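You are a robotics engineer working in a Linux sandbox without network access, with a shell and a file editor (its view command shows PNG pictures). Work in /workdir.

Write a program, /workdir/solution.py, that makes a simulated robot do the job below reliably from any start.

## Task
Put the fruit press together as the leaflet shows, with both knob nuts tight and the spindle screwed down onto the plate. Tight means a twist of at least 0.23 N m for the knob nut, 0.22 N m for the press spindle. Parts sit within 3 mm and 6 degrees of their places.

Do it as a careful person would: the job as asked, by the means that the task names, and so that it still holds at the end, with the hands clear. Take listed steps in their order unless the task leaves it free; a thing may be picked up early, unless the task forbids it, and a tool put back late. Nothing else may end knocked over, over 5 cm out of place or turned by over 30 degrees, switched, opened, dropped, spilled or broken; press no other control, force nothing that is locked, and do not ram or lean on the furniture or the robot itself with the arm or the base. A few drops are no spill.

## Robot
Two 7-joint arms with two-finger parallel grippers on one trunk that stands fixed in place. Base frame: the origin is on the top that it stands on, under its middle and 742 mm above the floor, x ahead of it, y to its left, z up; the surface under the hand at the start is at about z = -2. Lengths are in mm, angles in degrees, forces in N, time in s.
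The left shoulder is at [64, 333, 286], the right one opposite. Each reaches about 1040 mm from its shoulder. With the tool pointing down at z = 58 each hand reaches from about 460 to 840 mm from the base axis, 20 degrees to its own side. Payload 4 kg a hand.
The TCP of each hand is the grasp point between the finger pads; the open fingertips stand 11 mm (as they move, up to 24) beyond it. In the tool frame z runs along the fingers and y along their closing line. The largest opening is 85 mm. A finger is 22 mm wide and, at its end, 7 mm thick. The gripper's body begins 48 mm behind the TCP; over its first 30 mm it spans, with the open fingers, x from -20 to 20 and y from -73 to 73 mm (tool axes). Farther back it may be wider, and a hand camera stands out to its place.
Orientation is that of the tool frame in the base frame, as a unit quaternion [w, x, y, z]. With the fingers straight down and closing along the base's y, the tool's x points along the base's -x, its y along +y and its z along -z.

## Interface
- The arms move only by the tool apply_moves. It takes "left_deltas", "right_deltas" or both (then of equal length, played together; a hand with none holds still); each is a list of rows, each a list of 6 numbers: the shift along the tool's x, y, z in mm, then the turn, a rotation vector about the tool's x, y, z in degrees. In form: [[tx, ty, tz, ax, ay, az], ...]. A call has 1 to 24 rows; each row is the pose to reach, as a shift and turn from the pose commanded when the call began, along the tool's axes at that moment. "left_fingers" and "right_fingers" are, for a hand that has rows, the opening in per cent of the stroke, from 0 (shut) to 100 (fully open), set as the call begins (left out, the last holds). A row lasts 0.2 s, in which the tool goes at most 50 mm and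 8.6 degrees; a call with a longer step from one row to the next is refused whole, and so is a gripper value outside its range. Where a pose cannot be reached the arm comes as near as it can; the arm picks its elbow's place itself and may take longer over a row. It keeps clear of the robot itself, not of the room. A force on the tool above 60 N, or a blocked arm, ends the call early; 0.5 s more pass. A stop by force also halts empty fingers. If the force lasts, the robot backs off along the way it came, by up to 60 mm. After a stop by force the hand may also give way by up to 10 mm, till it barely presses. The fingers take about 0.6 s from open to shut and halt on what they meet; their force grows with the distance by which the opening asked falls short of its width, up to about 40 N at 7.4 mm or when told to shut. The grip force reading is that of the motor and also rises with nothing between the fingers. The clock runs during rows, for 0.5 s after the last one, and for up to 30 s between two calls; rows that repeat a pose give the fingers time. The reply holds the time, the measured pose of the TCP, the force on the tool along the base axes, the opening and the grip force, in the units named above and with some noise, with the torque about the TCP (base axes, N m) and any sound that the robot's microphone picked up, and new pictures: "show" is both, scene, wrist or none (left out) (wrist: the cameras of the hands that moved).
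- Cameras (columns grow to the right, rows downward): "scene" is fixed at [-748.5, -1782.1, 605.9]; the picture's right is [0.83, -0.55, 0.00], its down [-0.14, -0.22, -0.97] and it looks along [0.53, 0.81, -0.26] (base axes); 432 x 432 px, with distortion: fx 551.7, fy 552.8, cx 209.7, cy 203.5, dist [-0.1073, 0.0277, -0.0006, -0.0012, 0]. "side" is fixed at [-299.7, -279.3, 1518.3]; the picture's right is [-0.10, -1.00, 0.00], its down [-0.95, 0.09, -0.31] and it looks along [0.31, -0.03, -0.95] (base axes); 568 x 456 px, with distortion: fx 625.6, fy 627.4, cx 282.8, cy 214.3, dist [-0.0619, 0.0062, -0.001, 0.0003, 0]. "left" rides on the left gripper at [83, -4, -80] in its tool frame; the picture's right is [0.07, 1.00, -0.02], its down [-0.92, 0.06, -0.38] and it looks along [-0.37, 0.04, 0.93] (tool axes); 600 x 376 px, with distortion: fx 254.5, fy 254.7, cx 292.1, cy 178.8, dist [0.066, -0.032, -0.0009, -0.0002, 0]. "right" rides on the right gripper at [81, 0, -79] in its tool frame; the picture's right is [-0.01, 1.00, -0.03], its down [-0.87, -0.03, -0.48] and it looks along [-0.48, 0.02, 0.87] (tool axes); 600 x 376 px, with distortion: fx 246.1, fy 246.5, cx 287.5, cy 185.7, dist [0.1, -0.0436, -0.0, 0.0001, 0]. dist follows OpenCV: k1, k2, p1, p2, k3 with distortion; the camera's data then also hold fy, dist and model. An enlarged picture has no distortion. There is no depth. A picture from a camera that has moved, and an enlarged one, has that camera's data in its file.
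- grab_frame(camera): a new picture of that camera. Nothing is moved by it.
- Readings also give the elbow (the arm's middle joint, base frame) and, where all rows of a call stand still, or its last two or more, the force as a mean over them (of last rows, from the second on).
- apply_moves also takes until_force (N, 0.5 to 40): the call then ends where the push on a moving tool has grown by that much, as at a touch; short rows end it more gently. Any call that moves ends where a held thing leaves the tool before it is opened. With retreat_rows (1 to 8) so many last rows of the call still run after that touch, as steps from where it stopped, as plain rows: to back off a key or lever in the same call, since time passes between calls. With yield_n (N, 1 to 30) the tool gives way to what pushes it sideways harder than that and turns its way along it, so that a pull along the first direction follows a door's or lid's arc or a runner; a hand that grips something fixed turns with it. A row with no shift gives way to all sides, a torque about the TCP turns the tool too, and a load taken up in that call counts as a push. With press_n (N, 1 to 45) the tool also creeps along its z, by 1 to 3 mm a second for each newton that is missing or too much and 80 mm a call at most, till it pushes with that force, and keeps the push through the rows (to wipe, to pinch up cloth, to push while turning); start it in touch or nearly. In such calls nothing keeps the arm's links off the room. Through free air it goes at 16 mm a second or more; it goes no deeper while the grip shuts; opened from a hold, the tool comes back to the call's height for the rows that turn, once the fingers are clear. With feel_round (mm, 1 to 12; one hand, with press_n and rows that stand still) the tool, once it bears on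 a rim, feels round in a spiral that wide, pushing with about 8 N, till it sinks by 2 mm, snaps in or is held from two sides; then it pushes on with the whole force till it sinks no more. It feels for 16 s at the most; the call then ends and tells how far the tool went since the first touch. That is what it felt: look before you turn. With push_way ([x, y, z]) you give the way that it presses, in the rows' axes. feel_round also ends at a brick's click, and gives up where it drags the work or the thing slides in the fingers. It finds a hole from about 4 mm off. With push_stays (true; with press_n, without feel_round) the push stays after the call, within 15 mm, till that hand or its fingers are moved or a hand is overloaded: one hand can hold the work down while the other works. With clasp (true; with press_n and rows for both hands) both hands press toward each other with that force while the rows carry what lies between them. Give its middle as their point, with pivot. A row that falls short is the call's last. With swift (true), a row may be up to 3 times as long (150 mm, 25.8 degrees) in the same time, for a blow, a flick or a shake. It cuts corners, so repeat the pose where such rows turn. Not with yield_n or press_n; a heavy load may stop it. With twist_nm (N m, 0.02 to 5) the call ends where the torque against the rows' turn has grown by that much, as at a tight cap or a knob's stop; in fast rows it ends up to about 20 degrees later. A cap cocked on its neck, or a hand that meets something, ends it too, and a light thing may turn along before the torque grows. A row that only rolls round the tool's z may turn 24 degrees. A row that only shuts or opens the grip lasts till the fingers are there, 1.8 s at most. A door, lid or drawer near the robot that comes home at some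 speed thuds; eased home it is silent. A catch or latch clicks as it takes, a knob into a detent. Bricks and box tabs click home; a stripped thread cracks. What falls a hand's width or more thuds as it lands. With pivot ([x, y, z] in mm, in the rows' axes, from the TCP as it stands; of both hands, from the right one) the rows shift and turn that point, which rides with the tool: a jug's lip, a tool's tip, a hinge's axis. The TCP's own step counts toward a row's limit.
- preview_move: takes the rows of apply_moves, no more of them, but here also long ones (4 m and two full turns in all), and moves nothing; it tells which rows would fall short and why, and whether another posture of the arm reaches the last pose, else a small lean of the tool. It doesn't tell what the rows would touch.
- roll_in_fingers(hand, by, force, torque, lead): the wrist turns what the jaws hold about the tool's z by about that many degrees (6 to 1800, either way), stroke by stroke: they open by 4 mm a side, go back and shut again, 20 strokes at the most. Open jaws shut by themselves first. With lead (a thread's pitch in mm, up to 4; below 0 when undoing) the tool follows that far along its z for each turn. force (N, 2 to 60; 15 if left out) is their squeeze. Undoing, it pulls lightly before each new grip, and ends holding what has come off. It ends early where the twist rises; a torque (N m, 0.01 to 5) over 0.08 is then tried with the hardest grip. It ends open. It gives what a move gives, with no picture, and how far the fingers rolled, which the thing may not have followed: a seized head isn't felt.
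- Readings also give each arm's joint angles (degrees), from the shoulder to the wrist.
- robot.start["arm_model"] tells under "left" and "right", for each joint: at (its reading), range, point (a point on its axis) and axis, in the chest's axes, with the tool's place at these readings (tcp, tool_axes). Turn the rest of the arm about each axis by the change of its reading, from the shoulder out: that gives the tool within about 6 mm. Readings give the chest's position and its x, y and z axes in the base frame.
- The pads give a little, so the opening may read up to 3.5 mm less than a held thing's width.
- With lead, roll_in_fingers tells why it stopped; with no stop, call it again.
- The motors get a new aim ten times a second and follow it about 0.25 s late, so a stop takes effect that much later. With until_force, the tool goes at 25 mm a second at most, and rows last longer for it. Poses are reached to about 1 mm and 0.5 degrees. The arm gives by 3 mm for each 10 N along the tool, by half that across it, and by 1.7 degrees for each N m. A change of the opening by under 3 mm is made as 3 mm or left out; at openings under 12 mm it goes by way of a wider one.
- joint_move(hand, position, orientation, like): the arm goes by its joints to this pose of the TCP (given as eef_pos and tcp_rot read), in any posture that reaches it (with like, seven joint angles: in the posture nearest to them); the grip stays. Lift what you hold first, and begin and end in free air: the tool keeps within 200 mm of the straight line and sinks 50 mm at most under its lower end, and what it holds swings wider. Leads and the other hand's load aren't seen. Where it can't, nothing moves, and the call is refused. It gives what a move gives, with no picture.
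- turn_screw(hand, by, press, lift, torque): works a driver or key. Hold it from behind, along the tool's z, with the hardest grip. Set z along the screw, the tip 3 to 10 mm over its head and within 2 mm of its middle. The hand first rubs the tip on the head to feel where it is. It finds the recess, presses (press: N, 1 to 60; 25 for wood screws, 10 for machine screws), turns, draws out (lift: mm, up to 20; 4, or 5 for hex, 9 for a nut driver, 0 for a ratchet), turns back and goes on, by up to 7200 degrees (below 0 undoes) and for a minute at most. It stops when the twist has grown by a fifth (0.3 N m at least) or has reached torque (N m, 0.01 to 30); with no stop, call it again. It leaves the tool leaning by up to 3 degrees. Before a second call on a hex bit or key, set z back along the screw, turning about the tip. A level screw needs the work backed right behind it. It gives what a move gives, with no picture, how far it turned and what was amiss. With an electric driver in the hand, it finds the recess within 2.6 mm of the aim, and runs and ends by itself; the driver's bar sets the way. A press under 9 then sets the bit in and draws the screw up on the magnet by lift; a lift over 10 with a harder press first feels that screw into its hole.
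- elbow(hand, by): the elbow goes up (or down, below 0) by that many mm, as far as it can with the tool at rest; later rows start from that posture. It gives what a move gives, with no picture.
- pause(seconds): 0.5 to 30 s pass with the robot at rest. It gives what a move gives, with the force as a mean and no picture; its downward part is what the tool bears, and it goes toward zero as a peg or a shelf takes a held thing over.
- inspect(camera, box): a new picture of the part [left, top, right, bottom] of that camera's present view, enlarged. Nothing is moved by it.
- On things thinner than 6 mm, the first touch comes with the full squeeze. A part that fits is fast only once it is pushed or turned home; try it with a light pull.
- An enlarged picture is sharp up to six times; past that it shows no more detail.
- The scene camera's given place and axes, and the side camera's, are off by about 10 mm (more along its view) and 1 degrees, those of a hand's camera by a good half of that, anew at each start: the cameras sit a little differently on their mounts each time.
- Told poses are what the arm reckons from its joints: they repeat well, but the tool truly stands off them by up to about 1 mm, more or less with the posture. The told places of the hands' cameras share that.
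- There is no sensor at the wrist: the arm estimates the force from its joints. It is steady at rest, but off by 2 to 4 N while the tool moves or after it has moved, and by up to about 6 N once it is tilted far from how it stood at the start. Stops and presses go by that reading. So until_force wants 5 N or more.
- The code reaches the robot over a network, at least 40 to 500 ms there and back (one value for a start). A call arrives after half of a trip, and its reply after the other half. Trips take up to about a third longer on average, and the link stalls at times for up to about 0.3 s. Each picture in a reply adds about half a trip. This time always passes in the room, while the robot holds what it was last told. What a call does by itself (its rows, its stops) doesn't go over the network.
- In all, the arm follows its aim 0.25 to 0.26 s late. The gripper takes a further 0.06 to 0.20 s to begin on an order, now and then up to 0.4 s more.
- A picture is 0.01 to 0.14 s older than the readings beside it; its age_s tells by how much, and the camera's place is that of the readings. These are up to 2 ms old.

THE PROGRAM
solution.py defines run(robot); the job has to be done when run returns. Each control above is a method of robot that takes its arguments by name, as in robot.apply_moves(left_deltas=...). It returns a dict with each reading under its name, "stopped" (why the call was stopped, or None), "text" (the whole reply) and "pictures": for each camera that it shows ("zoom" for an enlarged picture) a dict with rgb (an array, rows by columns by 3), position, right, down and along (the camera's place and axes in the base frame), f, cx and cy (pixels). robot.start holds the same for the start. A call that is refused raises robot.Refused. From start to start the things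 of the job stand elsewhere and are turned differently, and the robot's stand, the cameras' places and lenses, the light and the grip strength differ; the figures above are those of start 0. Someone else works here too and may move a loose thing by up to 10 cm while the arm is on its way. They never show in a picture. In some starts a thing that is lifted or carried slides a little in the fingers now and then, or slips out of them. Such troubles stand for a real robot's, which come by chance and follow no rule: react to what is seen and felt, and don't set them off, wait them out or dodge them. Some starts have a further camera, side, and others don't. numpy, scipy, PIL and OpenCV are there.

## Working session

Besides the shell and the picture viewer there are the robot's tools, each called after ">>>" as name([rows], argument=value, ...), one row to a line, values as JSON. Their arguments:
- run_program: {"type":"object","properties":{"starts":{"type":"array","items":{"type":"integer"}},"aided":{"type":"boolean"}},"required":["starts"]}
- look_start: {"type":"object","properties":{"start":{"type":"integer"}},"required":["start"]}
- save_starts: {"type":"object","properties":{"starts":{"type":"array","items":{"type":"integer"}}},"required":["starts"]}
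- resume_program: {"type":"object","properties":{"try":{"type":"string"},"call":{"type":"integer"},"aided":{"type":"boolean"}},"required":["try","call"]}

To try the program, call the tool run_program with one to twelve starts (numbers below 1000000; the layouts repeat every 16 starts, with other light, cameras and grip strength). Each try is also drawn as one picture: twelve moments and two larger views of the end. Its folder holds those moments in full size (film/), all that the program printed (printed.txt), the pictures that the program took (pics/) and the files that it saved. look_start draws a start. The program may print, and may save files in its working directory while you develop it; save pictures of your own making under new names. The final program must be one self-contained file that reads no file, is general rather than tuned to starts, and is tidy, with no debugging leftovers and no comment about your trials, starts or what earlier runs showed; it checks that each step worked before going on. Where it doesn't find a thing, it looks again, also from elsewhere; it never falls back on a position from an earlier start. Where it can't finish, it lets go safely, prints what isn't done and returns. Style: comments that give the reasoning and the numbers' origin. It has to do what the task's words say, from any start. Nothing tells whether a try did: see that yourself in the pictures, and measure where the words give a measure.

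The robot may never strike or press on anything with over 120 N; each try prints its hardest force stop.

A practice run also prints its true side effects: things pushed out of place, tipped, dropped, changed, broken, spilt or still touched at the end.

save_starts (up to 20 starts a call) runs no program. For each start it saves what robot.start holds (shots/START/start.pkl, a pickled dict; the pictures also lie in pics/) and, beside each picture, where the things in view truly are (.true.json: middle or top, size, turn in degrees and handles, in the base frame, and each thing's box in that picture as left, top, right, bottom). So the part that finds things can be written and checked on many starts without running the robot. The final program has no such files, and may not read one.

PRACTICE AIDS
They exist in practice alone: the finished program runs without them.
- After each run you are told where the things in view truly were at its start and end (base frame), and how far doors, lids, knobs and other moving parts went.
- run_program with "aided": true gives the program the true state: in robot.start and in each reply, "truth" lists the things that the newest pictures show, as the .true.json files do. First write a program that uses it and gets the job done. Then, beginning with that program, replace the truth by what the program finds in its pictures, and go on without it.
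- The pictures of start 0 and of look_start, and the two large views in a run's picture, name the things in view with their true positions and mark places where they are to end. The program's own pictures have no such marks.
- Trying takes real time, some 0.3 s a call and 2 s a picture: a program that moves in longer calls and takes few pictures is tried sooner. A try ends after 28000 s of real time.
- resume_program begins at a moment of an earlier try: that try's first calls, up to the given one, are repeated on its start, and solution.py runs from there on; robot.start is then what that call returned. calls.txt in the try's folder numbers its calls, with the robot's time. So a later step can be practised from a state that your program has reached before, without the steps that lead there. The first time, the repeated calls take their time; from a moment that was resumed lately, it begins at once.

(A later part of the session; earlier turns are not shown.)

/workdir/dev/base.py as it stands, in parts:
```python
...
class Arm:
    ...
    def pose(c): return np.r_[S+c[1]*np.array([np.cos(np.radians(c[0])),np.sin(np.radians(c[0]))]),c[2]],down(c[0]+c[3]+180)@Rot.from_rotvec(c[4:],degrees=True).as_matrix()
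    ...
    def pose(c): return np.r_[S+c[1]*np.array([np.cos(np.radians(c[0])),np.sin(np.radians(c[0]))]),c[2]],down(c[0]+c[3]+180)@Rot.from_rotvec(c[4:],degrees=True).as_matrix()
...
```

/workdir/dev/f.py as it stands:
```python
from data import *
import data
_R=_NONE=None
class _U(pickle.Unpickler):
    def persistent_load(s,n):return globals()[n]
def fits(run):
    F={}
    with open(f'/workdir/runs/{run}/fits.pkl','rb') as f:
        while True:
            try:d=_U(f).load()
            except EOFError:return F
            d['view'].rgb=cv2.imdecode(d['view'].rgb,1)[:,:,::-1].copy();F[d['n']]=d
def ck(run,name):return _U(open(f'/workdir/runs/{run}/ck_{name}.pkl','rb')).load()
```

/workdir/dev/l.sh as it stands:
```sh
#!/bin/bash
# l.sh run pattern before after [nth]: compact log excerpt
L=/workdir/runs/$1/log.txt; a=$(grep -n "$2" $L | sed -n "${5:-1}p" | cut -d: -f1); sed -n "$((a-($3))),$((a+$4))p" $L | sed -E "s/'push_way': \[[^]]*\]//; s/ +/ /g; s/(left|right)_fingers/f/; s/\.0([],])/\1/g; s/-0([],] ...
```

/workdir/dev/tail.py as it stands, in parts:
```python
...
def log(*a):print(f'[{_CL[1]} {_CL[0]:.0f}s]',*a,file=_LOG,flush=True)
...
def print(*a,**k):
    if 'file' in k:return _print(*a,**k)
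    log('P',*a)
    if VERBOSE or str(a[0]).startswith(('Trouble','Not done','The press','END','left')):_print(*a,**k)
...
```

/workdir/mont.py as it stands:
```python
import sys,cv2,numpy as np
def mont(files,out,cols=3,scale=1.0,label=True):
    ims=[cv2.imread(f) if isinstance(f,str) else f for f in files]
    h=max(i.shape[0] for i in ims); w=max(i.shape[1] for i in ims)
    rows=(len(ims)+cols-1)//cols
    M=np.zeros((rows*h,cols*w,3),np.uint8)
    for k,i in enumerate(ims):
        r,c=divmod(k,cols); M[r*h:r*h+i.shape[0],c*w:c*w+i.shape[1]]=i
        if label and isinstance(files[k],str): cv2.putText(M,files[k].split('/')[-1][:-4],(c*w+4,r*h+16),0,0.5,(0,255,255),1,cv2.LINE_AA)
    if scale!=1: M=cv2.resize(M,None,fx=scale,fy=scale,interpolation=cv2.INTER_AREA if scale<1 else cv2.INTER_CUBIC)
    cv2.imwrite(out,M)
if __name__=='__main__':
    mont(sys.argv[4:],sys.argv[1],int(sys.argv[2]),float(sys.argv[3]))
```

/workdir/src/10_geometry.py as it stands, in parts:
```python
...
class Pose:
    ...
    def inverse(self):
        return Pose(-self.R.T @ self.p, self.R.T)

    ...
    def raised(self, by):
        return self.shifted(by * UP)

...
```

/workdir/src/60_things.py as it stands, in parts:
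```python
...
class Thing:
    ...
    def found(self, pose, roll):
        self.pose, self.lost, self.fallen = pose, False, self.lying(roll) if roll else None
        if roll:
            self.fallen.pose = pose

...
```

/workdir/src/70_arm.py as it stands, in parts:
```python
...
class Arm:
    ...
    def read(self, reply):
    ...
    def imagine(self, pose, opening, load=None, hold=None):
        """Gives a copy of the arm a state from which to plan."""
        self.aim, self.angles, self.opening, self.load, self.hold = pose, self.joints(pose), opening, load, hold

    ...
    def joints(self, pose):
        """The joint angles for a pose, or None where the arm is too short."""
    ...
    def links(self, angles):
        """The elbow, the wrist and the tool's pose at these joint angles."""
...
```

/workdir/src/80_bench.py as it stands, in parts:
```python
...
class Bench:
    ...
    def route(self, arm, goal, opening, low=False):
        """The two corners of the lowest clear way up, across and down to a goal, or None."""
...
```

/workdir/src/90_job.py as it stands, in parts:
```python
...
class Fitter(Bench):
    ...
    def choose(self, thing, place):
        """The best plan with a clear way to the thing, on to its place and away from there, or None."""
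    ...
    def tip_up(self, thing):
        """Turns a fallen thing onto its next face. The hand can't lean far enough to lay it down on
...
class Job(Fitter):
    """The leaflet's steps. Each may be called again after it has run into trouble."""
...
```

>>> run_program(starts=[49,50,51,52,53,54], aided=true)

```text
start 49: the program ran to its end; ended at 3016 s after 1657 calls; force stops 0; side effects: none; picture: runs/075_start49/film.png
truly, at the start (base frame, mm): stave ring middle [388.0, 478.0, 9.0], turned -101.0 degrees; stave middle [185.0, 157.0, 60.0], turned 84.0 degrees; stave middle [180.0, 108.0, 60.0], turned 84.0 degrees; stave middle [174.0, 58.0, 60.0], turned 84.0 degrees; stave middle [169.0, 8.0, 60.0], turned 84.0 degrees; stave middle [247.0, 151.0, 60.0], turned -93.0 degrees; stave middle [242.0, 101.0, 60.0], turned -96.0 degrees; stave middle [236.0, 51.0, 60.0], turned -96.0 degrees; stave middle [231.0, 2.0, 60.0], turned -96.0 degrees; iron hoop middle [260.0, -170.0, 9.0], turned -117.0 degrees; pressing plate middle [465.0, 614.0, 49.0], turned -110.0 degrees; cross beam middle [213.0, 472.0, 13.0], turned -93.0 degrees; knob nut middle [272.0, 742.0, 7.0], turned -132.0 degrees; knob nut middle [356.0, 618.0, 7.0], turned -106.0 degrees; press spindle middle [447.0, -36.0, 51.0], turned 121.0 degrees; spindle block middle [447.0, -35.0, 18.0], turned -115.0 degrees
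truly, at the end (base frame, mm): stave ring middle [404.0, 221.0, 35.0], turned -100.0 degrees; stave middle [362.0, 269.0, 87.0], turned 35.0 degrees; stave middle [234.0, 52.0, 60.0], turned -97.0 degrees; stave middle [339.0, 234.0, 87.0], turned 80.0 degrees; stave middle [383.0, 169.0, 87.0], turned 170.0 degrees; stave middle [448.0, 213.0, 87.0], turned -101.0 degrees; stave middle [438.0, 254.0, 87.0], turned -55.0 degrees; stave middle [425.0, 178.0, 87.0], turned -146.0 degrees; stave middle [403.0, 278.0, 87.0], turned -10.0 degrees; iron hoop middle [394.0, 223.0, 125.0], turned -70.0 degrees; pressing plate middle [394.0, 223.0, 98.0], turned -38.0 degrees; cross beam middle [394.0, 223.0, 181.0], turned -101.0 degrees; knob nut middle [413.0, 324.0, 198.0], turned 37.0 degrees; knob nut middle [375.0, 122.0, 198.0], turned -135.0 degrees; press spindle middle [394.0, 223.0, 197.0], turned 146.0 degrees; leaflet middle [697.0, 228.0, 133.0], turned -92.0 degrees
Trouble with k stave: the stave slipped out of the fingers
Trouble with stave 8: no grip on the stave suits its place
Trouble with stave 8: no grip on the stave suits its place
Trouble with stave 8: no grip on the stave suits its place
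Not done stave 8
knocked pressing plate [([228.0, -92.0, 26.0], 109)]
knocked cross beam [([361.0, 549.0, 128.0], 87)]
Trouble with the beam: it found no way there; nothing moved
knocked knob nut [([272.0, 742.0, 7.0], 0), ([290.0, -11.0, 13.0], 90)]
END ring:0.8/0 stave8:182.9/0 hoop:1.3/1 plate:0.8/0 beam:0.6/0 nut2:0.7/0 spindle:0.7/0

start 50: the program ran to its end; ended at 2612 s after 1310 calls; force stops 0; side effects: none; picture: runs/075_start50/film.png
truly, at the start (base frame, mm): stave ring middle [361.0, 482.0, 10.0], turned -93.0 degrees; stave middle [199.0, 136.0, 59.0], turned 47.0 degrees; stave middle [166.0, 101.0, 59.0], turned 47.0 degrees; stave middle [133.0, 66.0, 59.0], turned 50.0 degrees; stave middle [100.0, 31.0, 59.0], turned 42.0 degrees; stave middle [242.0, 95.0, 59.0], turned -133.0 degrees; stave middle [209.0, 60.0, 59.0], turned -133.0 degrees; stave middle [176.0, 25.0, 59.0], turned -133.0 degrees; stave middle [144.0, -10.0, 59.0], turned -133.0 degrees; iron hoop middle [334.0, -195.0, 9.0], turned -114.0 degrees; pressing plate middle [521.0, 636.0, 48.0], turned -102.0 degrees; cross beam middle [194.0, 442.0, 14.0], turned -97.0 degrees; knob nut middle [238.0, 705.0, 8.0], turned -90.0 degrees; knob nut middle [430.0, 670.0, 8.0], turned -83.0 degrees; press spindle middle [498.0, -45.0, 51.0], turned 33.0 degrees; spindle block middle [498.0, -45.0, 19.0], turned -115.0 degrees
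truly, at the end (base frame, mm): stave ring middle [397.0, 212.0, 35.0], turned -99.0 degrees; stave middle [395.0, 266.0, 85.0], turned -9.0 degrees; stave middle [355.0, 256.0, 85.0], turned 36.0 degrees; stave middle [344.0, 183.0, 85.0], turned 127.0 degrees; stave middle [334.0, 222.0, 85.0], turned 82.0 degrees; stave middle [417.0, 171.0, 85.0], turned -145.0 degrees; stave middle [429.0, 245.0, 85.0], turned -54.0 degrees; stave middle [439.0, 205.0, 85.0], turned -98.0 degrees; stave middle [378.0, 162.0, 85.0], turned 170.0 degrees; iron hoop middle [386.0, 213.0, 121.0], turned -21.0 degrees; pressing plate middle [386.0, 214.0, 95.0], turned 40.0 degrees; cross beam middle [386.0, 214.0, 175.0], turned 81.0 degrees; knob nut middle [401.0, 312.0, 191.0], turned 48.0 degrees; knob nut middle [370.0, 117.0, 191.0], turned -162.0 degrees; press spindle middle [386.0, 214.0, 191.0], turned 140.0 degrees; leaflet middle [709.0, 259.0, 126.0], turned -98.0 degrees
knocked pressing plate [([378.0, -31.0, 26.0], 109)]
knocked cross beam [([388.0, 507.0, 128.0], 86)]
Trouble with k nut: the knob nut slipped out of the fingers
knocked knob nut [([147.0, 741.0, 8.0], 180), ([289.0, -14.0, 14.0], 90)]
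Trouble with knob nut 1: the knob nut slipped out of the fingers
Trouble with knob nut 2: the knob nut has to be looked for
END ring:1.0/0 stave8:1.4/0 hoop:1.5/1 plate:0.3/0 beam:0.4/0 nut2:0.6/0 spindle:1.0/0

start 51: the program ran to its end; ended at 2628 s after 1336 calls; force stops 0; side effects: none; picture: runs/075_start51/film.png
truly, at the start (base frame, mm): stave ring middle [328.0, 536.0, 8.0], turned -80.0 degrees; stave middle [126.0, 158.0, 59.0], turned 90.0 degrees; stave middle [126.0, 109.0, 59.0], turned 90.0 degrees; stave middle [126.0, 60.0, 59.0], turned 90.0 degrees; stave middle [125.0, 12.0, 59.0], turned 90.0 degrees; stave middle [187.0, 158.0, 59.0], turned -91.0 degrees; stave middle [187.0, 109.0, 59.0], turned -90.0 degrees; stave middle [187.0, 60.0, 59.0], turned -90.0 degrees; stave middle [186.0, 11.0, 59.0], turned -90.0 degrees; iron hoop middle [198.0, -107.0, 8.0], turned -79.0 degrees; pressing plate middle [388.0, 660.0, 47.0], turned -96.0 degrees; cross beam middle [120.0, 592.0, 13.0], turned -99.0 degrees; knob nut middle [199.0, 781.0, 6.0], turned -71.0 degrees; knob nut middle [311.0, 777.0, 6.0], turned -99.0 degrees; press spindle middle [468.0, 46.0, 50.0], turned 52.0 degrees; spindle block middle [468.0, 46.0, 17.0], turned -77.0 degrees
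truly, at the end (base frame, mm): stave ring middle [355.0, 281.0, 34.0], turned -92.0 degrees; stave middle [305.0, 245.0, 85.0], turned 132.0 degrees; stave middle [290.0, 283.0, 85.0], turned 87.0 degrees; stave middle [380.0, 242.0, 85.0], turned -137.0 degrees; stave middle [342.0, 228.0, 85.0], turned 177.0 degrees; stave middle [398.0, 279.0, 85.0], turned -92.0 degrees; stave middle [384.0, 318.0, 85.0], turned -47.0 degrees; stave middle [307.0, 321.0, 85.0], turned 42.0 degrees; stave middle [347.0, 335.0, 85.0], turned -2.0 degrees; iron hoop middle [344.0, 280.0, 121.0], turned -26.0 degrees; pressing plate middle [344.0, 281.0, 95.0], turned -157.0 degrees; cross beam middle [344.0, 281.0, 177.0], turned -93.0 degrees; knob nut middle [339.0, 181.0, 194.0], turned -21.0 degrees; knob nut middle [348.0, 382.0, 194.0], turned 12.0 degrees; press spindle middle [344.0, 281.0, 193.0], turned -99.0 degrees; leaflet middle [629.0, 350.0, 137.0], turned -88.0 degrees
knocked pressing plate [([282.0, -16.0, 25.0], 109)]
knocked cross beam [([335.0, 644.0, 113.0], 91)]
Trouble with the beam: the cross beam slipped out of the fingers
knocked knob nut [([342.0, 636.0, 12.0], 90), ([311.0, 777.0, 6.0], 0)]
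Trouble with knob nut 1: it found no way there; nothing moved
END ring:0.7/0 stave8:1.1/0 hoop:1.4/0 plate:0.5/0 beam:0.5/0 nut2:0.8/0 spindle:0.7/0

start 52: the program ran to its end; ended at 3143 s after 1370 calls; force stops 0; side effects: none; picture: runs/075_start52/film.png
truly, at the start (base frame, mm): stave ring middle [606.0, -631.0, 10.0], turned -62.0 degrees; stave middle [197.0, -514.0, 60.0], turned 131.0 degrees; stave middle [228.0, -550.0, 60.0], turned 131.0 degrees; stave middle [259.0, -586.0, 60.0], turned 131.0 degrees; stave middle [290.0, -623.0, 60.0], turned 131.0 degrees; stave middle [242.0, -475.0, 60.0], turned -49.0 degrees; stave middle [273.0, -511.0, 60.0], turned -49.0 degrees; stave middle [304.0, -548.0, 60.0], turned -49.0 degrees; stave middle [336.0, -584.0, 60.0], turned -49.0 degrees; iron hoop middle [247.0, -42.0, 10.0], turned -10.0 degrees; pressing plate middle [146.0, 89.0, 49.0], turned -25.0 degrees; cross beam middle [121.0, -203.0, 15.0], turned -50.0 degrees; knob nut middle [115.0, -4.0, 8.0], turned -67.0 degrees; knob nut middle [69.0, 43.0, 8.0], turned -64.0 degrees; press spindle middle [538.0, -379.0, 51.0], turned 144.0 degrees; leaflet middle [560.0, -97.0, 125.0], turned -44.0 degrees
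truly, at the end (base frame, mm): stave ring middle [336.0, -254.0, 35.0], turned -55.0 degrees; stave middle [318.0, -312.0, 85.0], turned 170.0 degrees; stave middle [379.0, -270.0, 85.0], turned -100.0 degrees; stave middle [285.0, -290.0, 85.0], turned 125.0 degrees; stave middle [357.0, -303.0, 85.0], turned -145.0 degrees; stave middle [298.0, -217.0, 86.0], turned 35.0 degrees; stave middle [370.0, -230.0, 85.0], turned -55.0 degrees; stave middle [337.0, -209.0, 85.0], turned -10.0 degrees; stave middle [275.0, -251.0, 85.0], turned 80.0 degrees; iron hoop middle [328.0, -261.0, 122.0], turned -73.0 degrees; pressing plate middle [351.0, -578.0, 37.0], turned 134.0 degrees; cross beam middle [219.0, 120.0, 15.0], turned -132.0 degrees; knob nut middle [115.0, -4.0, 8.0], turned -67.0 degrees; knob nut middle [69.0, 43.0, 8.0], turned -64.0 degrees; press spindle middle [538.0, -379.0, 51.0], turned 144.0 degrees
knocked pressing plate [([351.0, -578.0, 37.0], 95)]
Trouble with the plate: the pressing plate is nowhere to be seen
Trouble with the plate: the pressing plate is nowhere to be seen
Trouble with the plate: the pressing plate is nowhere to be seen
Not done the plate
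knocked cross beam [([201.0, 55.0, 108.0], 87)]
Trouble with the beam: the left hand did not arrive (stopped in row 4 (left hand): the arm was blocked (hand on something outside); the commanded pose is now the measured one)
Trouble with the beam: the cross beam has to be looked for
Trouble with the beam: the right hand has no clear way
Not done the beam
no knock plan knob nut
Trouble with knob nut 1: the right hand has no clear way
Trouble with knob nut 1: the right hand has no clear way
Trouble with knob nut 1: the right hand has no clear way
Not done knob nut 1
Trouble with knob nut 2: the right hand has no clear way
Trouble with knob nut 2: the right hand has no clear way
Trouble with knob nut 2: the right hand has no clear way
Not done knob nut 2
Trouble with the spindle: the right hand has no clear way
Trouble with the spindle: the right hand has no clear way
Trouble with the spindle: the right hand has no clear way
Not done the spindle
END ring:1.1/0 stave8:2.2/1 hoop:3.1/1 plate:324.6/95 beam:425.2/180 nut2:350.9/0 spindle:279.2/0

start 53: the program ran to its end; ended at 2593 s after 1139 calls; force stops 0; side effects: none; picture: runs/075_start53/film.png
truly, at the start (base frame, mm): stave ring middle [270.0, -593.0, 3.0], turned -67.0 degrees; stave middle [183.0, -312.0, 52.0], turned 97.0 degrees; stave middle [189.0, -359.0, 52.0], turned 101.0 degrees; stave middle [195.0, -407.0, 52.0], turned 97.0 degrees; stave middle [200.0, -455.0, 52.0], turned 97.0 degrees; stave middle [242.0, -304.0, 52.0], turned -83.0 degrees; stave middle [248.0, -352.0, 52.0], turned -83.0 degrees; stave middle [254.0, -399.0, 52.0], turned -83.0 degrees; stave middle [260.0, -447.0, 52.0], turned -83.0 degrees; iron hoop middle [329.0, 95.0, 2.0], turned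 -63.0 degrees; pressing plate middle [505.0, -349.0, 41.0], turned -81.0 degrees; cross beam middle [149.0, 52.0, 7.0], turned -65.0 degrees; knob nut middle [146.0, 295.0, 0.0], turned -95.0 degrees; knob nut middle [226.0, 196.0, 0.0], turned -85.0 degrees; press spindle middle [300.0, 255.0, 43.0], turned -97.0 degrees; leaflet middle [573.0, -2.0, 129.0], turned -72.0 degrees
truly, at the end (base frame, mm): stave ring middle [382.0, -119.0, 28.0], turned -78.0 degrees; stave middle [424.0, -110.0, 78.0], turned -78.0 degrees; stave middle [383.0, -172.0, 78.0], turned -169.0 degrees; stave middle [343.0, -165.0, 78.0], turned 146.0 degrees; stave middle [416.0, -150.0, 78.0], turned -124.0 degrees; stave middle [362.0, -69.0, 78.0], turned 12.0 degrees; stave middle [320.0, -131.0, 78.0], turned 102.0 degrees; stave middle [401.0, -77.0, 78.0], turned -33.0 degrees; stave middle [328.0, -91.0, 78.0], turned 58.0 degrees; iron hoop middle [371.0, -121.0, 114.0], turned -92.0 degrees; pressing plate middle [207.0, 66.0, 19.0], turned 156.0 degrees; cross beam middle [149.0, 52.0, 7.0], turned -65.0 degrees; knob nut middle [352.0, -24.0, 185.0], turned 153.0 degrees; knob nut middle [392.0, -218.0, 185.0], turned 88.0 degrees; press spindle middle [301.0, 256.0, 43.0], turned -97.0 degrees; spindle block middle [300.0, 255.0, 12.0], turned -75.0 degrees
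Trouble with the hoop: the iron hoop has to be looked for
knocked pressing plate [([207.0, 66.0, 19.0], 109)]
Trouble with the plate: no grip would stand the pressing plate up
Trouble with the plate: no grip would stand the pressing plate up
Trouble with the plate: no grip would stand the pressing plate up
Not done the plate
no knock plan cross beam
Trouble with the beam: no grip on the cross beam suits its place
Trouble with the beam: no grip on the cross beam suits its place
Trouble with the beam: no grip on the cross beam suits its place
Not done the beam
knocked knob nut [([146.0, 295.0, 0.0], 0), ([464.0, -341.0, 7.0], 90)]
Trouble with the spindle: the press spindle doesn't go in
Trouble with the spindle: the press spindle doesn't go in
Trouble with the spindle: the press spindle doesn't go in
Not done the spindle
END ring:1.4/0 stave8:1.4/0 hoop:1.4/0 plate:258.0/109 beam:324.3/0 nut2:1.2/0 spindle:407.8/0

start 54: the program ran to its end; ended at 2949 s after 1536 calls; force stops 0; side effects: none; picture: runs/075_start54/film.png
truly, at the start (base frame, mm): stave ring middle [257.0, 508.0, 1.0], turned -121.0 degrees; stave middle [154.0, 137.0, 50.0], turned 99.0 degrees; stave middle [161.0, 90.0, 50.0], turned 98.0 degrees; stave middle [168.0, 43.0, 50.0], turned 98.0 degrees; stave middle [175.0, -4.0, 50.0], turned 98.0 degrees; stave middle [213.0, 145.0, 50.0], turned -82.0 degrees; stave middle [219.0, 98.0, 50.0], turned -82.0 degrees; stave middle [226.0, 52.0, 50.0], turned -82.0 degrees; stave middle [233.0, 5.0, 50.0], turned -82.0 degrees; iron hoop middle [219.0, -133.0, 0.0], turned -80.0 degrees; pressing plate middle [452.0, 149.0, 39.0], turned -103.0 degrees; cross beam middle [66.0, 529.0, 5.0], turned -72.0 degrees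; knob nut middle [154.0, 655.0, -1.0], turned -85.0 degrees; knob nut middle [195.0, 814.0, -1.0], turned -88.0 degrees; press spindle middle [364.0, 757.0, 41.0], turned 106.0 degrees; stave rack middle [194.0, 71.0, 0.0], turned -82.0 degrees
truly, at the end (base frame, mm): stave ring middle [330.0, 330.0, 26.0], turned -87.0 degrees; stave middle [182.0, -4.0, 50.0], turned -82.0 degrees; stave middle [359.0, 294.0, 75.0], turned -133.0 degrees; stave middle [268.0, 326.0, 75.0], turned 94.0 degrees; stave middle [323.0, 277.0, 75.0], turned -177.0 degrees; stave middle [372.0, 332.0, 75.0], turned -88.0 degrees; stave middle [354.0, 369.0, 75.0], turned -42.0 degrees; stave middle [281.0, 364.0, 75.0], turned 48.0 degrees; stave middle [316.0, 382.0, 75.0], turned 3.0 degrees; iron hoop middle [320.0, 329.0, 111.0], turned -52.0 degrees; pressing plate middle [320.0, 329.0, 85.0], turned -153.0 degrees; cross beam middle [320.0, 329.0, 164.0], turned -86.0 degrees; knob nut middle [325.0, 232.0, 180.0], turned 34.0 degrees; knob nut middle [313.0, 426.0, 180.0], turned 66.0 degrees; press spindle middle [320.0, 329.0, 180.0], turned -106.0 degrees; leaflet middle [635.0, 308.0, 118.0], turned -86.0 degrees
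Trouble with stave 8: the stave has to be looked for
Trouble with stave 8: the stave is nowhere to be seen
Trouble with stave 8: the stave is nowhere to be seen
Not done stave 8
Trouble with the hoop: the iron hoop has to be looked for
knocked pressing plate [([320.0, 630.0, 17.0], 109)]
knocked cross beam [([365.0, 580.0, 5.0], 0)]
knocked knob nut [([299.0, 656.0, -1.0], 0), ([195.0, 814.0, -1.0], 0)]
END ring:0.9/0 stave8:312.1/1 hoop:1.2/1 plate:1.0/0 beam:1.0/0 nut2:0.5/0 spindle:1.2/0
```

```bash
cd /workdir && dev/l.sh 075_start54 "stave has to be looked" 14 14; echo; dev/l.sh 075_start49 "no grip on the stave" 12 1
```

```text
[354] fit 122 stave 0.06 209 x [-4.23 -5.72 -0.05 0. 0. -2.29] at [397.62 93.79 -6.18] yaw -1.9 lean 0.0 TRUE-fit [-77.6,182.3,25.4] tilt 0
[355] fit 123 stave 0.09 261 x [ 1.73 -2.28 -0. 0. 0. 4.53] at [407.4 165.5 -9.84] yaw -3.5 lean 0.0 TRUE-fit [-51.4,128.7,29] tilt 0
[355] P spot stave 0 0.32 0.09
[356] fit 124 stave 0.11 192 x [-0.24 -2.28 -0.03 0. 0. 0.78] at [338.08 187.71 -9.87] yaw 8.8 lean 0.0 TRUE-fit [-18.1,87.8,29.1] tilt 0
[356] P spot stave 0 0.31 0.11
[357] fit 125 stave 0.22 172 x [ 4.9 -2.25 -0.06 0. 0. 0.17] at [135.04 -7.91 -9.9 ] yaw 4.2 lean 0.0 TRUE-fit [43.9,3.7,4.1] tilt 0
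[357] P spot stave 90 0.26 0.22
[358] fit 126 stave 0.56 74 x [-3.02 -1.03 0.05 0. 0. -0.03] at [145.06 -7.24 -9.79] yaw 4.0 lean 0.0 TRUE-fit [33.9,3,4] tilt 0
[358] P spot stave -90 0.28 0.56
[358] TAKE stave [145.06 -7.24 -9.79] left cost 5.8 grip [-12.86 0. 26.99] yaw 0 tilt -10
[359] l (4,[0,0,0,0,0,0]) {f: 56.7} -> [315.6,-7,257.8] F [-1,0.9,0] Tz -0.03 op 48.5 0.1 
[360] joint l -> [132.1,-8.3,183.7] F [-0.5,-0.5,0.1] Tz 0.15 op 48.5 0.0 
[361] l (8,[16.8,0,95.5,0,0,0]) {f: 56.7} -> [132.1,-8.4,86.7] F [-1.9,-0.3,0.3] Tz 0.09 op 48.5 0.0 
[362] fit 127 stave 0.00 71 x [-7.95 -1.8 0.12 0. 0. 0.73] at [137.25 -9.58 -9.67] yaw 4.7 lean 0.0 TRUE-fit [41.7,5.3,3.9] tilt 0
[362] P Trouble with stave 8: the stave has to be looked for
[363] l (4,[0,0,0,0,0,0]) {f: 66.5} -> [132.1,-8.4,86.8] F [-1.9,-0.3,0.4] Tz 0.09 op 56.4 0.0 
[364] l (13,[-12.2,0,-68.9,0,0,0]) -> [132.4,-7.9,156.9] F [-1.5,0.5,-0.2] Tz 0.05 op 56.4 0.1 
[365] l (2,[-4.7,0,-26.6,0,0,0]) -> [132.4,-8,184] F [-0.8,0,-1.1] Tz 0.12 op 56.4 0.0 
[366] joint l -> [158.8,-20.2,266.2] F [-1.7,0.2,0.5] Tz -0.01 op 56.4 0.0 
[367] l (2,[0,0,0,0,0,0]) {f: 100.0} -> [158.8,-20.2,266.2] F [-1.7,0.3,0.4] Tz -0.02 op 85.1 0.2 
[369] fit 128 stave 0.11 188 x [-0.09 -0.95 0.01 0. 0. 2.67] at [237.08 145.72 -9.83] yaw -173.3 lean 0.0 TRUE-fit [-52.1,-149.4,4] tilt 0
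[369] P spot stave 0 0.35 0.11
[370] fit 129 stave 0.03 196 x [ 0.02 -0.88 -0. 0. 0. -2.22] at [302.18 134.65 -9.84] yaw -86.2 lean 0.0 TRUE-fit [20.6,144.4,29] tilt 0
[370] P spot stave 0 0.28 0.03
[371] joint l -> [130.6,-18.4,265.7] F [-1.2,-0.6,0.3] Tz 0.09 op 85.1 0.0 
[372] l (2,[0,0,0,0,0,0]) {f: 100.0} -> [130.5,-18.3,265.6] F [-1.1,-0.6,0.1] Tz 0.09 op 85.1 0.1 
[374] fit 130 stave 0.02 159 x [ 0.73 1.46 -0. 0. 0. 0.45] at [132.43 3.26 -9.84] yaw -175.5 lean 0.0 TRUE-fit [52.6,-7,4] tilt 0
[374] P spot stave 0 0.26 0.02
[375] fit 131 stave 0.03 168 x [-2.67 -0.1 0. 0. 0. 0.82] at [131.69 43.24 -9.84] yaw -171.2 lean 0.0 TRUE-fit [53.3,-46.8,4] tilt 0

[417] fit 131 stave 0.13 182 x [-1.83 1.84 0.04 0. 0. 2.63] at [554.41 129.06 -2.83] yaw -153.4 lean 0.0 TRUE-fit [-103.6,86.4,31] tilt 0
[417] P spot stave 0 0.31 0.13
[418] fit 132 stave 0.13 240 x [-0.62 1.21 -0.01 0. 0. -3.07] at [569. 160.93 -2.89] yaw 16.9 lean 0.0 TRUE-fit [-124.1,52.1,31.1] tilt 0
[418] P spot stave 0 0.31 0.13
[419] fit 133 stave 0.20 136 x [ 1.17 0.62 -0.03 0. 0. -2.33] at [353.59 65.26 -2.9 ] yaw 77.7 lean 0.0 TRUE-fit [30.7,101.6,31.1] tilt 0
[419] P spot stave 90 0.23 0.2
[420] fit 134 stave 0.24 131 x [ 0.3 -1.52 -0.01 0. 0. -2.34] at [352.45 59.97 -2.89] yaw -102.3 lean 0.0 TRUE-fit [-114.8,-5.9,4.1] tilt 0
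[420] P spot stave -90 0.24 0.24
[421] joint r -> [364.4,188.3,262.2] F [-0.5,-1.1,-1] Tz -0.09 op 85.2 0.0 
[422] r (2,[0,0,0,0,0,0]) {f: 100.0} -> [364.4,188.4,262.1] F [-0.5,-1.2,-1] Tz -0.08 op 85.2 0.0 
[424] fit 135 stave 0.28 211 x [-2.41 -2.69 0.03 0. 0. 3.93] at [233.03 52.58 1.23] yaw -26.2 lean 0.0 TRUE-fit [1.1,-0.2,0] tilt 0
[425] fit 136 stave 0.60 77 x [-1.79 3.97 -0.02 0. 0. 2.99] at [354.61 234.93 1.18] yaw -19.1 lean 0.0 TRUE-fit [-17.6,0.1,27] tilt 0
[425] P Trouble with stave 8: no grip on the stave suits its place
[426] r (4,[0,0,0,0,0,0]) {f: 100.0} -> [364.4,188.4,262.1] F [-0.5,-1.1,-1] Tz -0.09 op 85.2 0.0 
```

```bash
cd /workdir && grep -n "fit .* stave \|STEP stave 8\|TAKE stave" runs/075_start49/log.txt | sed -n '/STEP stave 8/,$p' | grep -v HELD | sed -E 's/ +/ /g; s/x \[[^]]*\]//' | cut -c1-130 | head -24; echo; grep -n "fit .* stave \|STEP stave 8\|TAKE stave" runs/075_start54/log.txt | sed -n '/STEP stave 8/,$p' | sed -E 's/ +/ /g; s/x \[[^]]*\]//' | cut -c1-130 | head -20
```

```text
364:[329 709s] STEP stave 8
365:[329 709s] TAKE stave [348.5 -8.26 -3.24] left cost 3.7 grip [23.92 0. 25.98] yaw 0 tilt 0
369:[333 747s] fit 97 stave 0.67 201  at [349.04 -8.48 -3.14] yaw -150.1 lean 0.0 TRUE-fit [1.7, 1.1, -50.7] tilt 90
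371:[335 749s] fit 98 stave 0.56 202  at [348.99 -8.34 -3.17] yaw -150.1 lean 0.0 TRUE-fit [1.8, 0.9, -50.6] tilt 90
395:[358 784s] TAKE stave [456. 466. -2.87] right cost 15.5 grip [-25.39 0. 27.81] yaw 0 tilt 50
407:[370 812s] fit 110 stave 0.82 142  at [455.72 464.95 -3.17] yaw 30.5 lean 0.0 TRUE-fit [-3.5, -1.6, -50.6] tilt 90
409:[372 814s] fit 111 stave 0.84 126  at [455.75 464.83 -3.38] yaw 30.5 lean 0.0 TRUE-fit [-3.5, -1.4, -50.4] tilt 90
435:[399 859s] fit 119 stave 0.31 162  at [248.36 49.61 1.23] yaw -17.6 lean 0.0 TRUE-fit [-14.4, 2.3, -0.0] tilt 0
436:[400 859s] fit 120 stave 0.16 161  at [216.02 55.21 1.21] yaw -19.3 lean 0.0 TRUE-fit [18.0, -3.2, -0.0] tilt 0
437:[401 859s] fit 121 stave 0.09 163  at [314.24 96.95 -2.88] yaw -103.1 lean 0.0 TRUE-fit [-76.5, -42.8, 4.1] tilt 0
439:[402 859s] fit 122 stave 0.01 151  at [350.14 87.66 -2.89] yaw -104.4 lean 0.0 TRUE-fit [35.7, 85.4, 31.1] tilt 0
443:[406 872s] fit 123 stave 0.23 205  at [217.45 55.63 1.2 ] yaw -17.4 lean 0.0 TRUE-fit [16.5, -3.7, -0.0] tilt 0
444:[407 872s] fit 124 stave 0.07 201  at [220.95 96.89 1.17] yaw -17.5 lean 0.0 TRUE-fit [13.0, -44.9, 0.0] tilt 0
445:[408 872s] fit 125 stave 0.20 161  at [264.01 113.5 -2.88] yaw -100.5 lean 0.0 TRUE-fit [-26.4, -59.4, 4.1] tilt 0
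447:[409 872s] fit 126 stave 0.13 178  at [267.4 234.03 -2.89] yaw 161.4 lean 0.0 TRUE-fit [75.6, -1.1, 31.1] tilt 0
449:[410 872s] fit 127 stave 0.40 41  at [500.42 201.91 -2.85] yaw -166.4 lean 0.0 TRUE-fit [-49.3, 12.8, 31.0] tilt 0
451:[411 872s] fit 128 stave 0.43 30  at [498.77 202.27 -2.88] yaw 12.9 lean 0.0 TRUE-fit [-53.9, 11.0, 31.1] tilt 0
455:[415 883s] fit 129 stave 0.16 84  at [383.2 180.04 1.19] yaw -13.5 lean 0.0 TRUE-fit [-1.3, -9.3, 27.0] tilt 0
456:[416 883s] fit 130 stave 0.14 163  at [254.04 60.99 1.18] yaw -13.3 lean 0.0 TRUE-fit [-20.1, -9.3, 0.0] tilt 0
457:[417 883s] fit 131 stave 0.13 182  at [554.41 129.06 -2.83] yaw -153.4 lean 0.0 TRUE-fit [-103.6, 86.4, 31.0] tilt 0
459:[418 883s] fit 132 stave 0.13 240  at [569. 160.93 -2.89] yaw 16.9 lean 0.0 TRUE-fit [-124.1, 52.1, 31.1] tilt 0
461:[419 883s] fit 133 stave 0.20 136  at [353.59 65.26 -2.9 ] yaw 77.7 lean 0.0 TRUE-fit [30.7, 101.6, 31.1] tilt 0
463:[420 883s] fit 134 stave 0.24 131  at [352.45 59.97 -2.89] yaw -102.3 lean 0.0 TRUE-fit [-114.8, -5.9, 4.1] tilt 0
467:[424 894s] fit 135 stave 0.28 211  at [233.03 52.58 1.23] yaw -26.2 lean 0.0 TRUE-fit [1.1, -0.2, -0.0] tilt 0

335:[303 568s] STEP stave 8
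336:[303 568s] TAKE stave [369.9 87.47 -10.26] left cost 7.9 grip [-19.6 0. 27.59] yaw 0 tilt 20
340:[307 582s] fit 100 stave 0.84 150  at [369.6 87.76 -10.32] yaw -120.1 lean 0.0 TRUE-fit [1.9, 2.9, -48.5] tilt 90
342:[309 584s] fit 101 stave 0.84 150  at [369.65 87.7 -10.28] yaw -120.1 lean 0.0 TRUE-fit [1.9, 2.9, -48.5] tilt 90
346:[313 590s] fit 102 stave HELD 0.73 149  at [369.55 87.33 44.24] yaw -120.1 lean 0.5 TRUE-fit [2.2, 2.7, -48.0] tilt 90
347:[314 590s] fit 103 stave HELD 0.77 149  at [369.43 87.31 43.83] yaw -120.1 lean 1.0 (27 guesses) TRUE-fit [2.6, 3.1, -47.6] ti
351:[318 603s] fit 104 stave HELD 0.70 147  at [173.33 -3.57 94.72] yaw -27.6 lean 90.0 TRUE-fit [-47.5, -7.6, 3.3] tilt 1
352:[319 603s] fit 105 stave HELD 0.71 147  at [173.12 -3.63 94.81] yaw -162.4 lean 90.3 (27 guesses) TRUE-fit [-47.3, -7.5, 3.5] 
354:[321 605s] fit 106 stave HELD 0.78 145  at [173.79 -4.16 73.43] yaw -21.0 lean 89.8 TRUE-fit [-47.0, -7.0, 2.4] tilt 1
355:[322 605s] fit 107 stave HELD 0.79 145  at [173.13 -4.24 73.34] yaw -162.9 lean 90.6 (27 guesses) TRUE-fit [-46.3, -6.9, 3.2] 
357:[324 608s] fit 108 stave HELD 0.83 112  at [173.91 -4.35 49.79] yaw -163.0 lean 90.4 TRUE-fit [-47.1, -7.7, 3.6] tilt 0
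364:[332 620s] fit 109 stave 0.12 160  at [196.05 -10.45 -6.12] yaw 13.3 lean 0.0 TRUE-fit [-17.0, 5.8, 0.3] tilt 0
365:[333 620s] fit 110 stave 0.00 164  at [187.75 -55.83 -6.14] yaw -0.5 lean 0.0 TRUE-fit [-8.8, 51.9, 0.4] tilt 0
366:[334 620s] fit 111 stave 0.11 204  at [248.65 154.47 -9.83] yaw -174.8 lean 0.0 TRUE-fit [77.4, 121.8, 29.0] tilt 0
368:[335 620s] fit 112 stave 0.06 195  at [363.69 146.44 -9.84] yaw -82.0 lean 0.0 TRUE-fit [-41.1, 132.6, 29.0] tilt 0
372:[339 630s] fit 113 stave 0.28 205  at [163.32 -18.23 -6.13] yaw 9.5 lean 0.0 TRUE-fit [15.7, 13.7, 0.3] tilt 0
373:[340 630s] fit 114 stave 0.15 204  at [195.65 -19.39 -6.14] yaw 8.3 lean 0.0 TRUE-fit [-16.6, 14.9, 0.3] tilt 0
374:[341 630s] fit 115 stave 0.07 159  at [146.6 7.16 -9.84] yaw -171.6 lean 0.0 TRUE-fit [38.4, -10.7, 4.0] tilt 0
376:[342 630s] fit 116 stave 0.04 171  at [142.45 35.72 -9.86] yaw -166.5 lean 0.0 TRUE-fit [42.5, -39.0, 4.1] tilt 0
380:[346 637s] fit 117 stave 0.03 61  at [ 513.13 -194.72 -6.13] yaw -12.5 lean 0.0 TRUE-fit [-334.1, 191.4, 0.3] tilt 0
```

```bash
cd /workdir && cat src/40_search.py | sed -n 1,62p; ls runs/075_start54/pics | grep -v "json\|zoom" | tail -32 | head -8 | tr '\n' ' '; ls runs/075_start49/pics | grep -v "json\|zoom" | sed -n '42,50p' | tr '\n' ' '
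```

```text
# ------------------------------------------------------------------------------ searching

class Chart:
    """Several views laid onto level planes. Edges that lie in a plane add up there, while
    those above or below it fall on a different cell in each view and fade."""

    CELL = 2.0  # mm; about one pixel of a camera half a metre up

    def __init__(self, views, low, high):
        self.low = np.array(low[:2], float)
        self.size = tuple(fft.next_fast_len(int(n)) for n in (np.array(high[:2]) - self.low) / self.CELL)
        self.sheets, self.layer = [], lru_cache(maxsize=8)(self.layer)
        for view in views:
            lens = np.array([[view.f[0], 0, view.centre[0]], [0, view.f[1], view.centre[1]], [0, 0, 1]])
            columns, rows = np.meshgrid(*map(np.arange, view.size))
            rays = unit(np.dstack([columns, rows, np.ones_like(rows)]) @ np.linalg.inv(lens).T)
            clear = cv2.erode(cv2.undistort(1 - view.fingers(), lens, view.dist), np.ones((7, 7)), borderValue=0)
            # A view counts by its pixels per square millimetre of the plane.
            weight = clear * np.maximum(-rays @ view.eye.R[2], 0) ** 3 * (view.f[0] / view.eye.p[2]) ** 2
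            rgb = cv2.undistort(view.rgb, lens, view.dist)
            self.sheets.append((lens @ view.eye.R.T, view.eye.p, rgb, weight.astype(np.float32)))

    def points(self, z):
        columns, rows = np.meshgrid(*map(np.arange, self.size))
        return np.dstack([columns, rows, 0 * rows]) * self.CELL + np.r_[self.low, z]

    def steps(self, z, cue):
        """For each view, its steps in the plane z (complex, at most 1 long) and their weight."""
        for camera, eye, rgb, weight in self.sheets:
            plane = camera @ np.c_[self.CELL * np.eye(3)[:, :2], np.r_[self.low, z] - eye]
            shade, weight = (cv2.warpPerspective(sheet, plane, self.size, flags=cv2.INTER_LINEAR | cv2.WARP_INVERSE_MAP)
                             for sheet in (rgb @ np.float32(cue), weight))
            step = cv2.Sobel(shade, -1, 1, 0, scale=0.25) + 1j * cv2.Sobel(shade, -1, 0, 1, scale=0.25)
            yield step / (np.abs(step) + 12), weight  # 12 grey levels count half

    def layer(self, z, cue):
        """The spectrum of all views' mean step."""
        total, weights = 0, 0.05
        for step, weight in self.steps(z, cue):
            total, weights = total + step * weight, weights + weight
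        return fft.fft2(gaussian_filter(total / weights, 1.0))

    def bare(self, z):
        """The cells of the plane z that at least two views show within a wide area without edges."""
        votes = 0
        for step, weight in self.steps(z, BRIGHT):
            smooth = (np.abs(gaussian_filter(step, 1.5)) < 0.22) & (weight > 0.04)  # 3.5 grey levels; 5 mm a pixel
            smooth = cv2.erode(smooth.astype(np.uint8), np.ones((5, 5)))
            _, areas, sizes, _ = cv2.connectedComponentsWithStats(smooth)
            votes = votes + smooth * (sizes[areas, cv2.CC_STAT_AREA] * self.CELL ** 2 > 160 ** 2)  # wider than any part
        return votes >= 2

    def seek(self, outline, foot, scale, yaws, count=1, where=None):
        """The `count` best places of an upright outline, as (score, pose), best first.

        `where` tells for an array of points whether it may stand there."""
        outline = outline[outline[:, 6:].any(1)]
        kinds, kind = np.unique(np.c_[outline[:, 2].round(), outline[:, 6:]], axis=0, return_inverse=True)
        layers = [self.layer(foot + scale * z, tuple(cue)) for z, *cue in kinds]
        best, best_yaw = np.full(self.size[::-1], -1.0), np.zeros(self.size[::-1])
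        for yaw in yaws:
            turned, spectrum = moved(outline, upright((0, 0, 0), yaw), scale), 0
620_left.png 625_left.png 632_left.png 637_left.png 643_left.png 648_left.png 653_left.png 658_left.png 1238_left.png 1243_left.png 1274_left.png 1305_left.png 1351_left.png 1355_left.png 1407_left.png 1725_scene.png 1726_left.png 
```

```bash
cd /workdir && a=$(ls runs/075_start54/pics/*_left.png | awk -F/ '{split($4,a,"_"); if (a[1]+0>330 && a[1]+0<420) print}' | head -2); b=$(ls runs/075_start49/pics/*_right.png | awk -F/ '{split($4,a,"_"); if (a[1]+0>400 && a[1]+0<520) print}' | head -2); python3 mont.py v/a.png 2 0.8 $a $b
```

```text
(no output)
```

View /workdir/v/a.png

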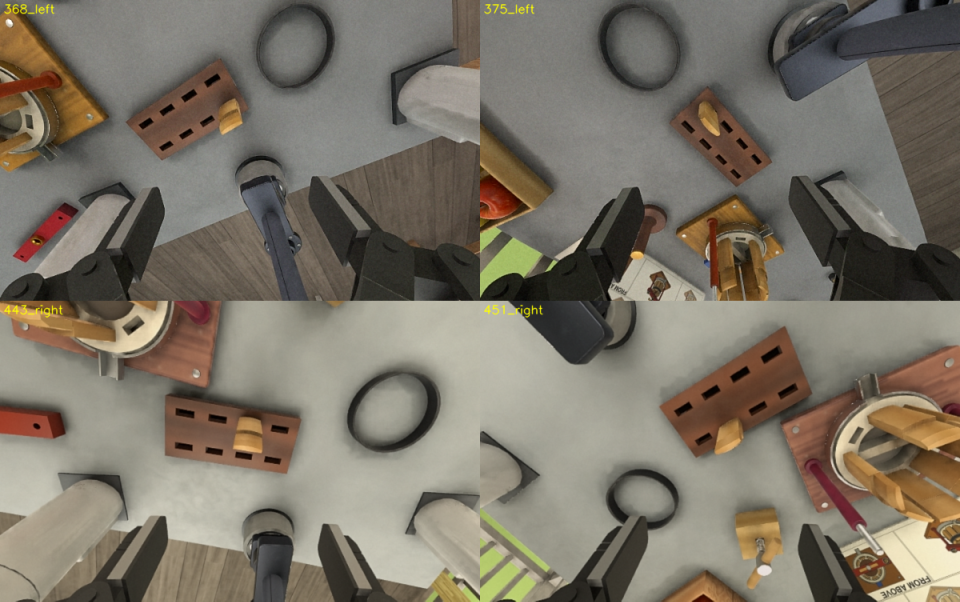

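```bash
cd /workdir && grep -B3 -A1 "REFUSED" runs/075_start49/log.txt runs/075_start51/log.txt -h | grep -v "fit " | sed -E 's/ +/ /g' | cut -c1-170; echo; dev/l.sh 075_start52 "arm was blocked" 9 4;  dev/l.sh 075_start52 "right hand has no clear way" 16 1
```

```text
[1194 2046s] apply l (7, [9.6, 0.0, -54.2, 0.0, 0.0, 0.0]) -> [462.2, 426.1, 99.4] F [1.4, 0.0, -4.7] Tz 0.18 op 24.0 46.6 q3 -0.9 q7 16.6 
[1196 2048s] apply l (7, [30.5, 0.0, -172.8, 0.0, 0.0, 0.0]) -> [461.4, 426.3, 275.3] F [-0.5, -1.5, -3.8] Tz 0.17 op 24.0 46.7 q3 0.4 q7 14.1 
[1196 2048s] REFUSED joint_move it found no way there; nothing moved
[1196 2048s] P Trouble with the beam: it found no way there; nothing moved
--
[922 1724s] apply l (5, [20.1, 0.0, -114.2, 0.0, 0.0, 0.0]) -> [338.5, 638.5, 195.9] F [0.6, -0.8, -1.7] Tz -0.11 op 30.3 92.4 q3 -2.1 q7 102.3 
[922 1724s] REFUSED joint_move it found no way there; nothing moved
[922 1724s] P Trouble with knob nut 1: it found no way there; nothing moved

[1150] joint l -> [163.2,99.7,317.5] F [7.6,3.2,-5.1] Tz 0.24 op 34.5 93.3 
[1151] l (18,[3.5,-225.5,14.6,0,0,0]) -> [163.3,100.1,91.1] F [7,2.2,-4.2] Tz 0.43 op 34.5 92.6 
[1152] l (6,[0.4,-24.9,1.6,0,0,0]) -> [162.9,100,65.8] F [7.8,3.6,-3.4] Tz 0.49 op 34.5 92.8 
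[1153] l (4,[0,0,0,0,0,0]) {f: 56.8} -> [162.8,100,65.5] F [5.8,4.4,-3] Tz 0.64 op 48.3 1.4 
[1154] l (8,[0,0,-30,0,0,0]) -> [191.7,109.8,67.3] F [7.2,4.3,-3.4] Tz 0.47 op 48.3 0.9 
[1155] l (7,[-1.1,69.8,-4.5,0,0,0]) -> [190.7,110.2,137.9] F [7.1,3.7,-4.6] Tz 0.28 op 48.8 2.5 
[1156] l (10,[0,0,0,0,0,0]) -> [190.7,110.2,137.8] F [7.2,3.8,-4.5] Tz 0.29 op 48.8 2.8 
[1157] CHECKPOINT beam 1157
[1157] STEP the beam
[1158] l (6,[-31.2,110.6,-56.1,0,0,0]) -> [203,125.7,180.5] F [7.2,3.7,-3.1] Tz 0.44 op 48.8 3.3 stopped in row 4 (left hand): the arm was blocked (hand on something outs
[1158] P Trouble with the beam: the left hand did not arrive (stopped in row 4 (left hand): the arm was blocked (hand on something outside); the commanded pose is now the
[1159] l (4,[0,0,0,0,0,0]) {f: 66.8} -> [202.8,125.8,180.8] F [6.6,3.2,-0.3] Tz 0.41 op 57.3 2.1 [the left forearm leant on something,up to 17 N,stops so far: 1]
[1160] l (13,[-2.2,69.8,-4.9,0,0,0]) -> [203,126.1,251.1] F [6.6,2,-2.8] Tz 0.09 op 57.3 2.8 [stops so far: 1]
[1161] l (3,[-27.5,-4,-45.2,0,0,0]) -> [236.9,167.5,250.5] F [6.2,2.2,-3.3] Tz 0.25 op 57.3 2.6 [stops so far: 1]
[1344] P spot cross beam 90 0.16 0.11
[1345] fit 511 cross beam 0.08 150 x [ 2.1 2.27 0.01 0. 0. -4.41] at [ 400.03 -364.33 -1.43] yaw -100.4 lean 0.0 TRUE-fit [-181,484.3,1.2] tilt 180
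[1345] P spot cross beam 90 0.16 0.08
[1346] r (3,[30.7,-32.2,8.2,0,0,0]) -> [223.5,-227.6,261] F [-2.6,-0.6,-2.4] Tz 0.12 op 85.1 0.0 [stops so far: 1]
[1347] joint r -> [-6.1,-168.5,260.7] F [-0.6,-1.2,-2.6] Tz -0.12 op 85.1 0.1 [stops so far: 1]
[1348] r (9,[99.1,5.6,26.6,0,0,0]) {f: 100.0} -> [-100.8,-128.6,261] F [-0.4,-1.8,-2.3] Tz -0.04 op 85.1 0.1 [stops so far: 1]
[1350] fit 512 cross beam 0.01 389 x [ 9.33 -0.07 0.06 0. 0. -1.27] at [-219.59 -231.43 -1.39] yaw -145.3 lean 0.0 TRUE-fit [438.6,351.4,1.1] tilt 180
[1350] P spot cross beam 90 0.11 0.01
[1351] fit 513 cross beam 0.20 377 x [ 8.96 2.19 0.02 0. 0. -1.24] at [-237.96 -205.04 -1.42] yaw -145.2 lean 0.0 TRUE-fit [457,325,1.2] tilt 180
[1351] P spot cross beam 90 0.11 0.2
[1352] joint r -> [-161.8,-118,268.2] F [-0.1,-0.3,-1] Tz 0.06 op 85.1 0.1 [stops so far: 1]
[1353] r (2,[0,0,0,0,0,0]) {f: 100.0} -> [-161.7,-118,268.3] F [-0.2,-0.3,-1] Tz 0.05 op 85.1 0.1 [stops so far: 1]
[1355] fit 514 cross beam 0.10 348 x [-0.37 5.98 0.12 0. 0. -4.2 ] at [151.22 43.05 -1.32] yaw -40.2 lean 0.0 TRUE-fit [67.8,77,1.1] tilt 180
[1355] P spot cross beam 90 0.12 0.1
[1356] fit 515 cross beam 0.06 252 x [-0.69 1.72 -0.05 0. 0. -2.32] at [-490.58 66.24 -1.49] yaw 137.7 lean 0.0 TRUE-fit [709.6,53.8,1.2] tilt 180
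[1356] P spot cross beam 90 0.12 0.06
[1356] P Trouble with the beam: the right hand has no clear way
[1356] CHECKPOINT b 1356
```

```bash
cd /workdir && grep -B16 "REFUSED" runs/075_start51/log.txt | grep "TAKE\|fit" | cut -c1-150;  cat > dev/t1.py <<'E'
from f import *
import re
L=open('/workdir/runs/075_start51/log.txt').read().split('REFUSED')[0].split('TAKE')[-1];n=int(re.findall(r'fit (\d+)',L)[0])
job=ck('075_start51','knobnut1');d=fits('075_start51')[n];nut=job.nuts[0];nut.found(d['pose'],90)
def carry(s,thing,place):
    plan=s.choose(thing,place);arm=plan.arm;st=thing.pose@plan.grip.pose
    arm.imagine(st.raised(55),30,thing,plan.grip.pose.inverse())
    a,b=job.route(arm,plan.goal.raised(25)@plan.grip.pose,30)
    qa,qb=arm.joints(a),arm.joints(b);print(qa,qb,sep='\n')
    for q in np.linspace(qa,qb,7):print(arm.links(q)[2].p,round(arm.links(q)[2].lean))
Job.carry=carry;job.tip_up(nut)
E
cd dev && timeout 300 python3 t1.py
```

```text
[909 1690s] TAKE knob nut [342.03 635.96  -3.66] left cost 4.5 grip [ 4.16 -0.   28.34] yaw 180 tilt 10
[914 1712s]   fit 299 knob nut  0.68 124 x [-0.29 -0.17 -0.    0.    0.   -0.35] at [342.36 635.9   -3.66] yaw 139.0 lean 0.0  TRUE-fit [-0.4, 0.1, 6.
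[916 1714s]   fit 300 knob nut  0.65 126 x [ 0.1   0.16 -0.12  0.    0.    0.09] at [342.18 635.84  -3.78] yaw 139.1 lean 0.0  TRUE-fit [-0.2, 0.2, 7.
[920 1722s]   fit 301 knob nut HELD 0.76 102 x [-0.13  0.1  -0.2   0.   -0.16 -0.01] at [342.08 635.78  51.12] yaw 139.1 lean 0.2  TRUE-fit [-0.1, 0.2
[921 1722s]   fit 302 knob nut HELD 0.82 102 x [ 2.14 -0.16 -3.39  0.   -0.8  -0.02] at [340.72 636.61  47.95] yaw 139.0 lean 0.8 (27 guesses) TRUE-fi
[-55.24  22.09   0.   101.97 -11.8   57.59 102.75]
[-104.4    29.58    0.    109.65  -49.02   65.12  -44.2 ]
[339.22 638.63 195.06] 170
[310.97 648.86 187.31] 164
[285.51 659.94 183.14] 158
[261.33 673.24 182.23] 152
[236.48 689.5  184.21] 146
[208.79 708.7  188.65] 141
[176.16 730.   195.06] 135
```

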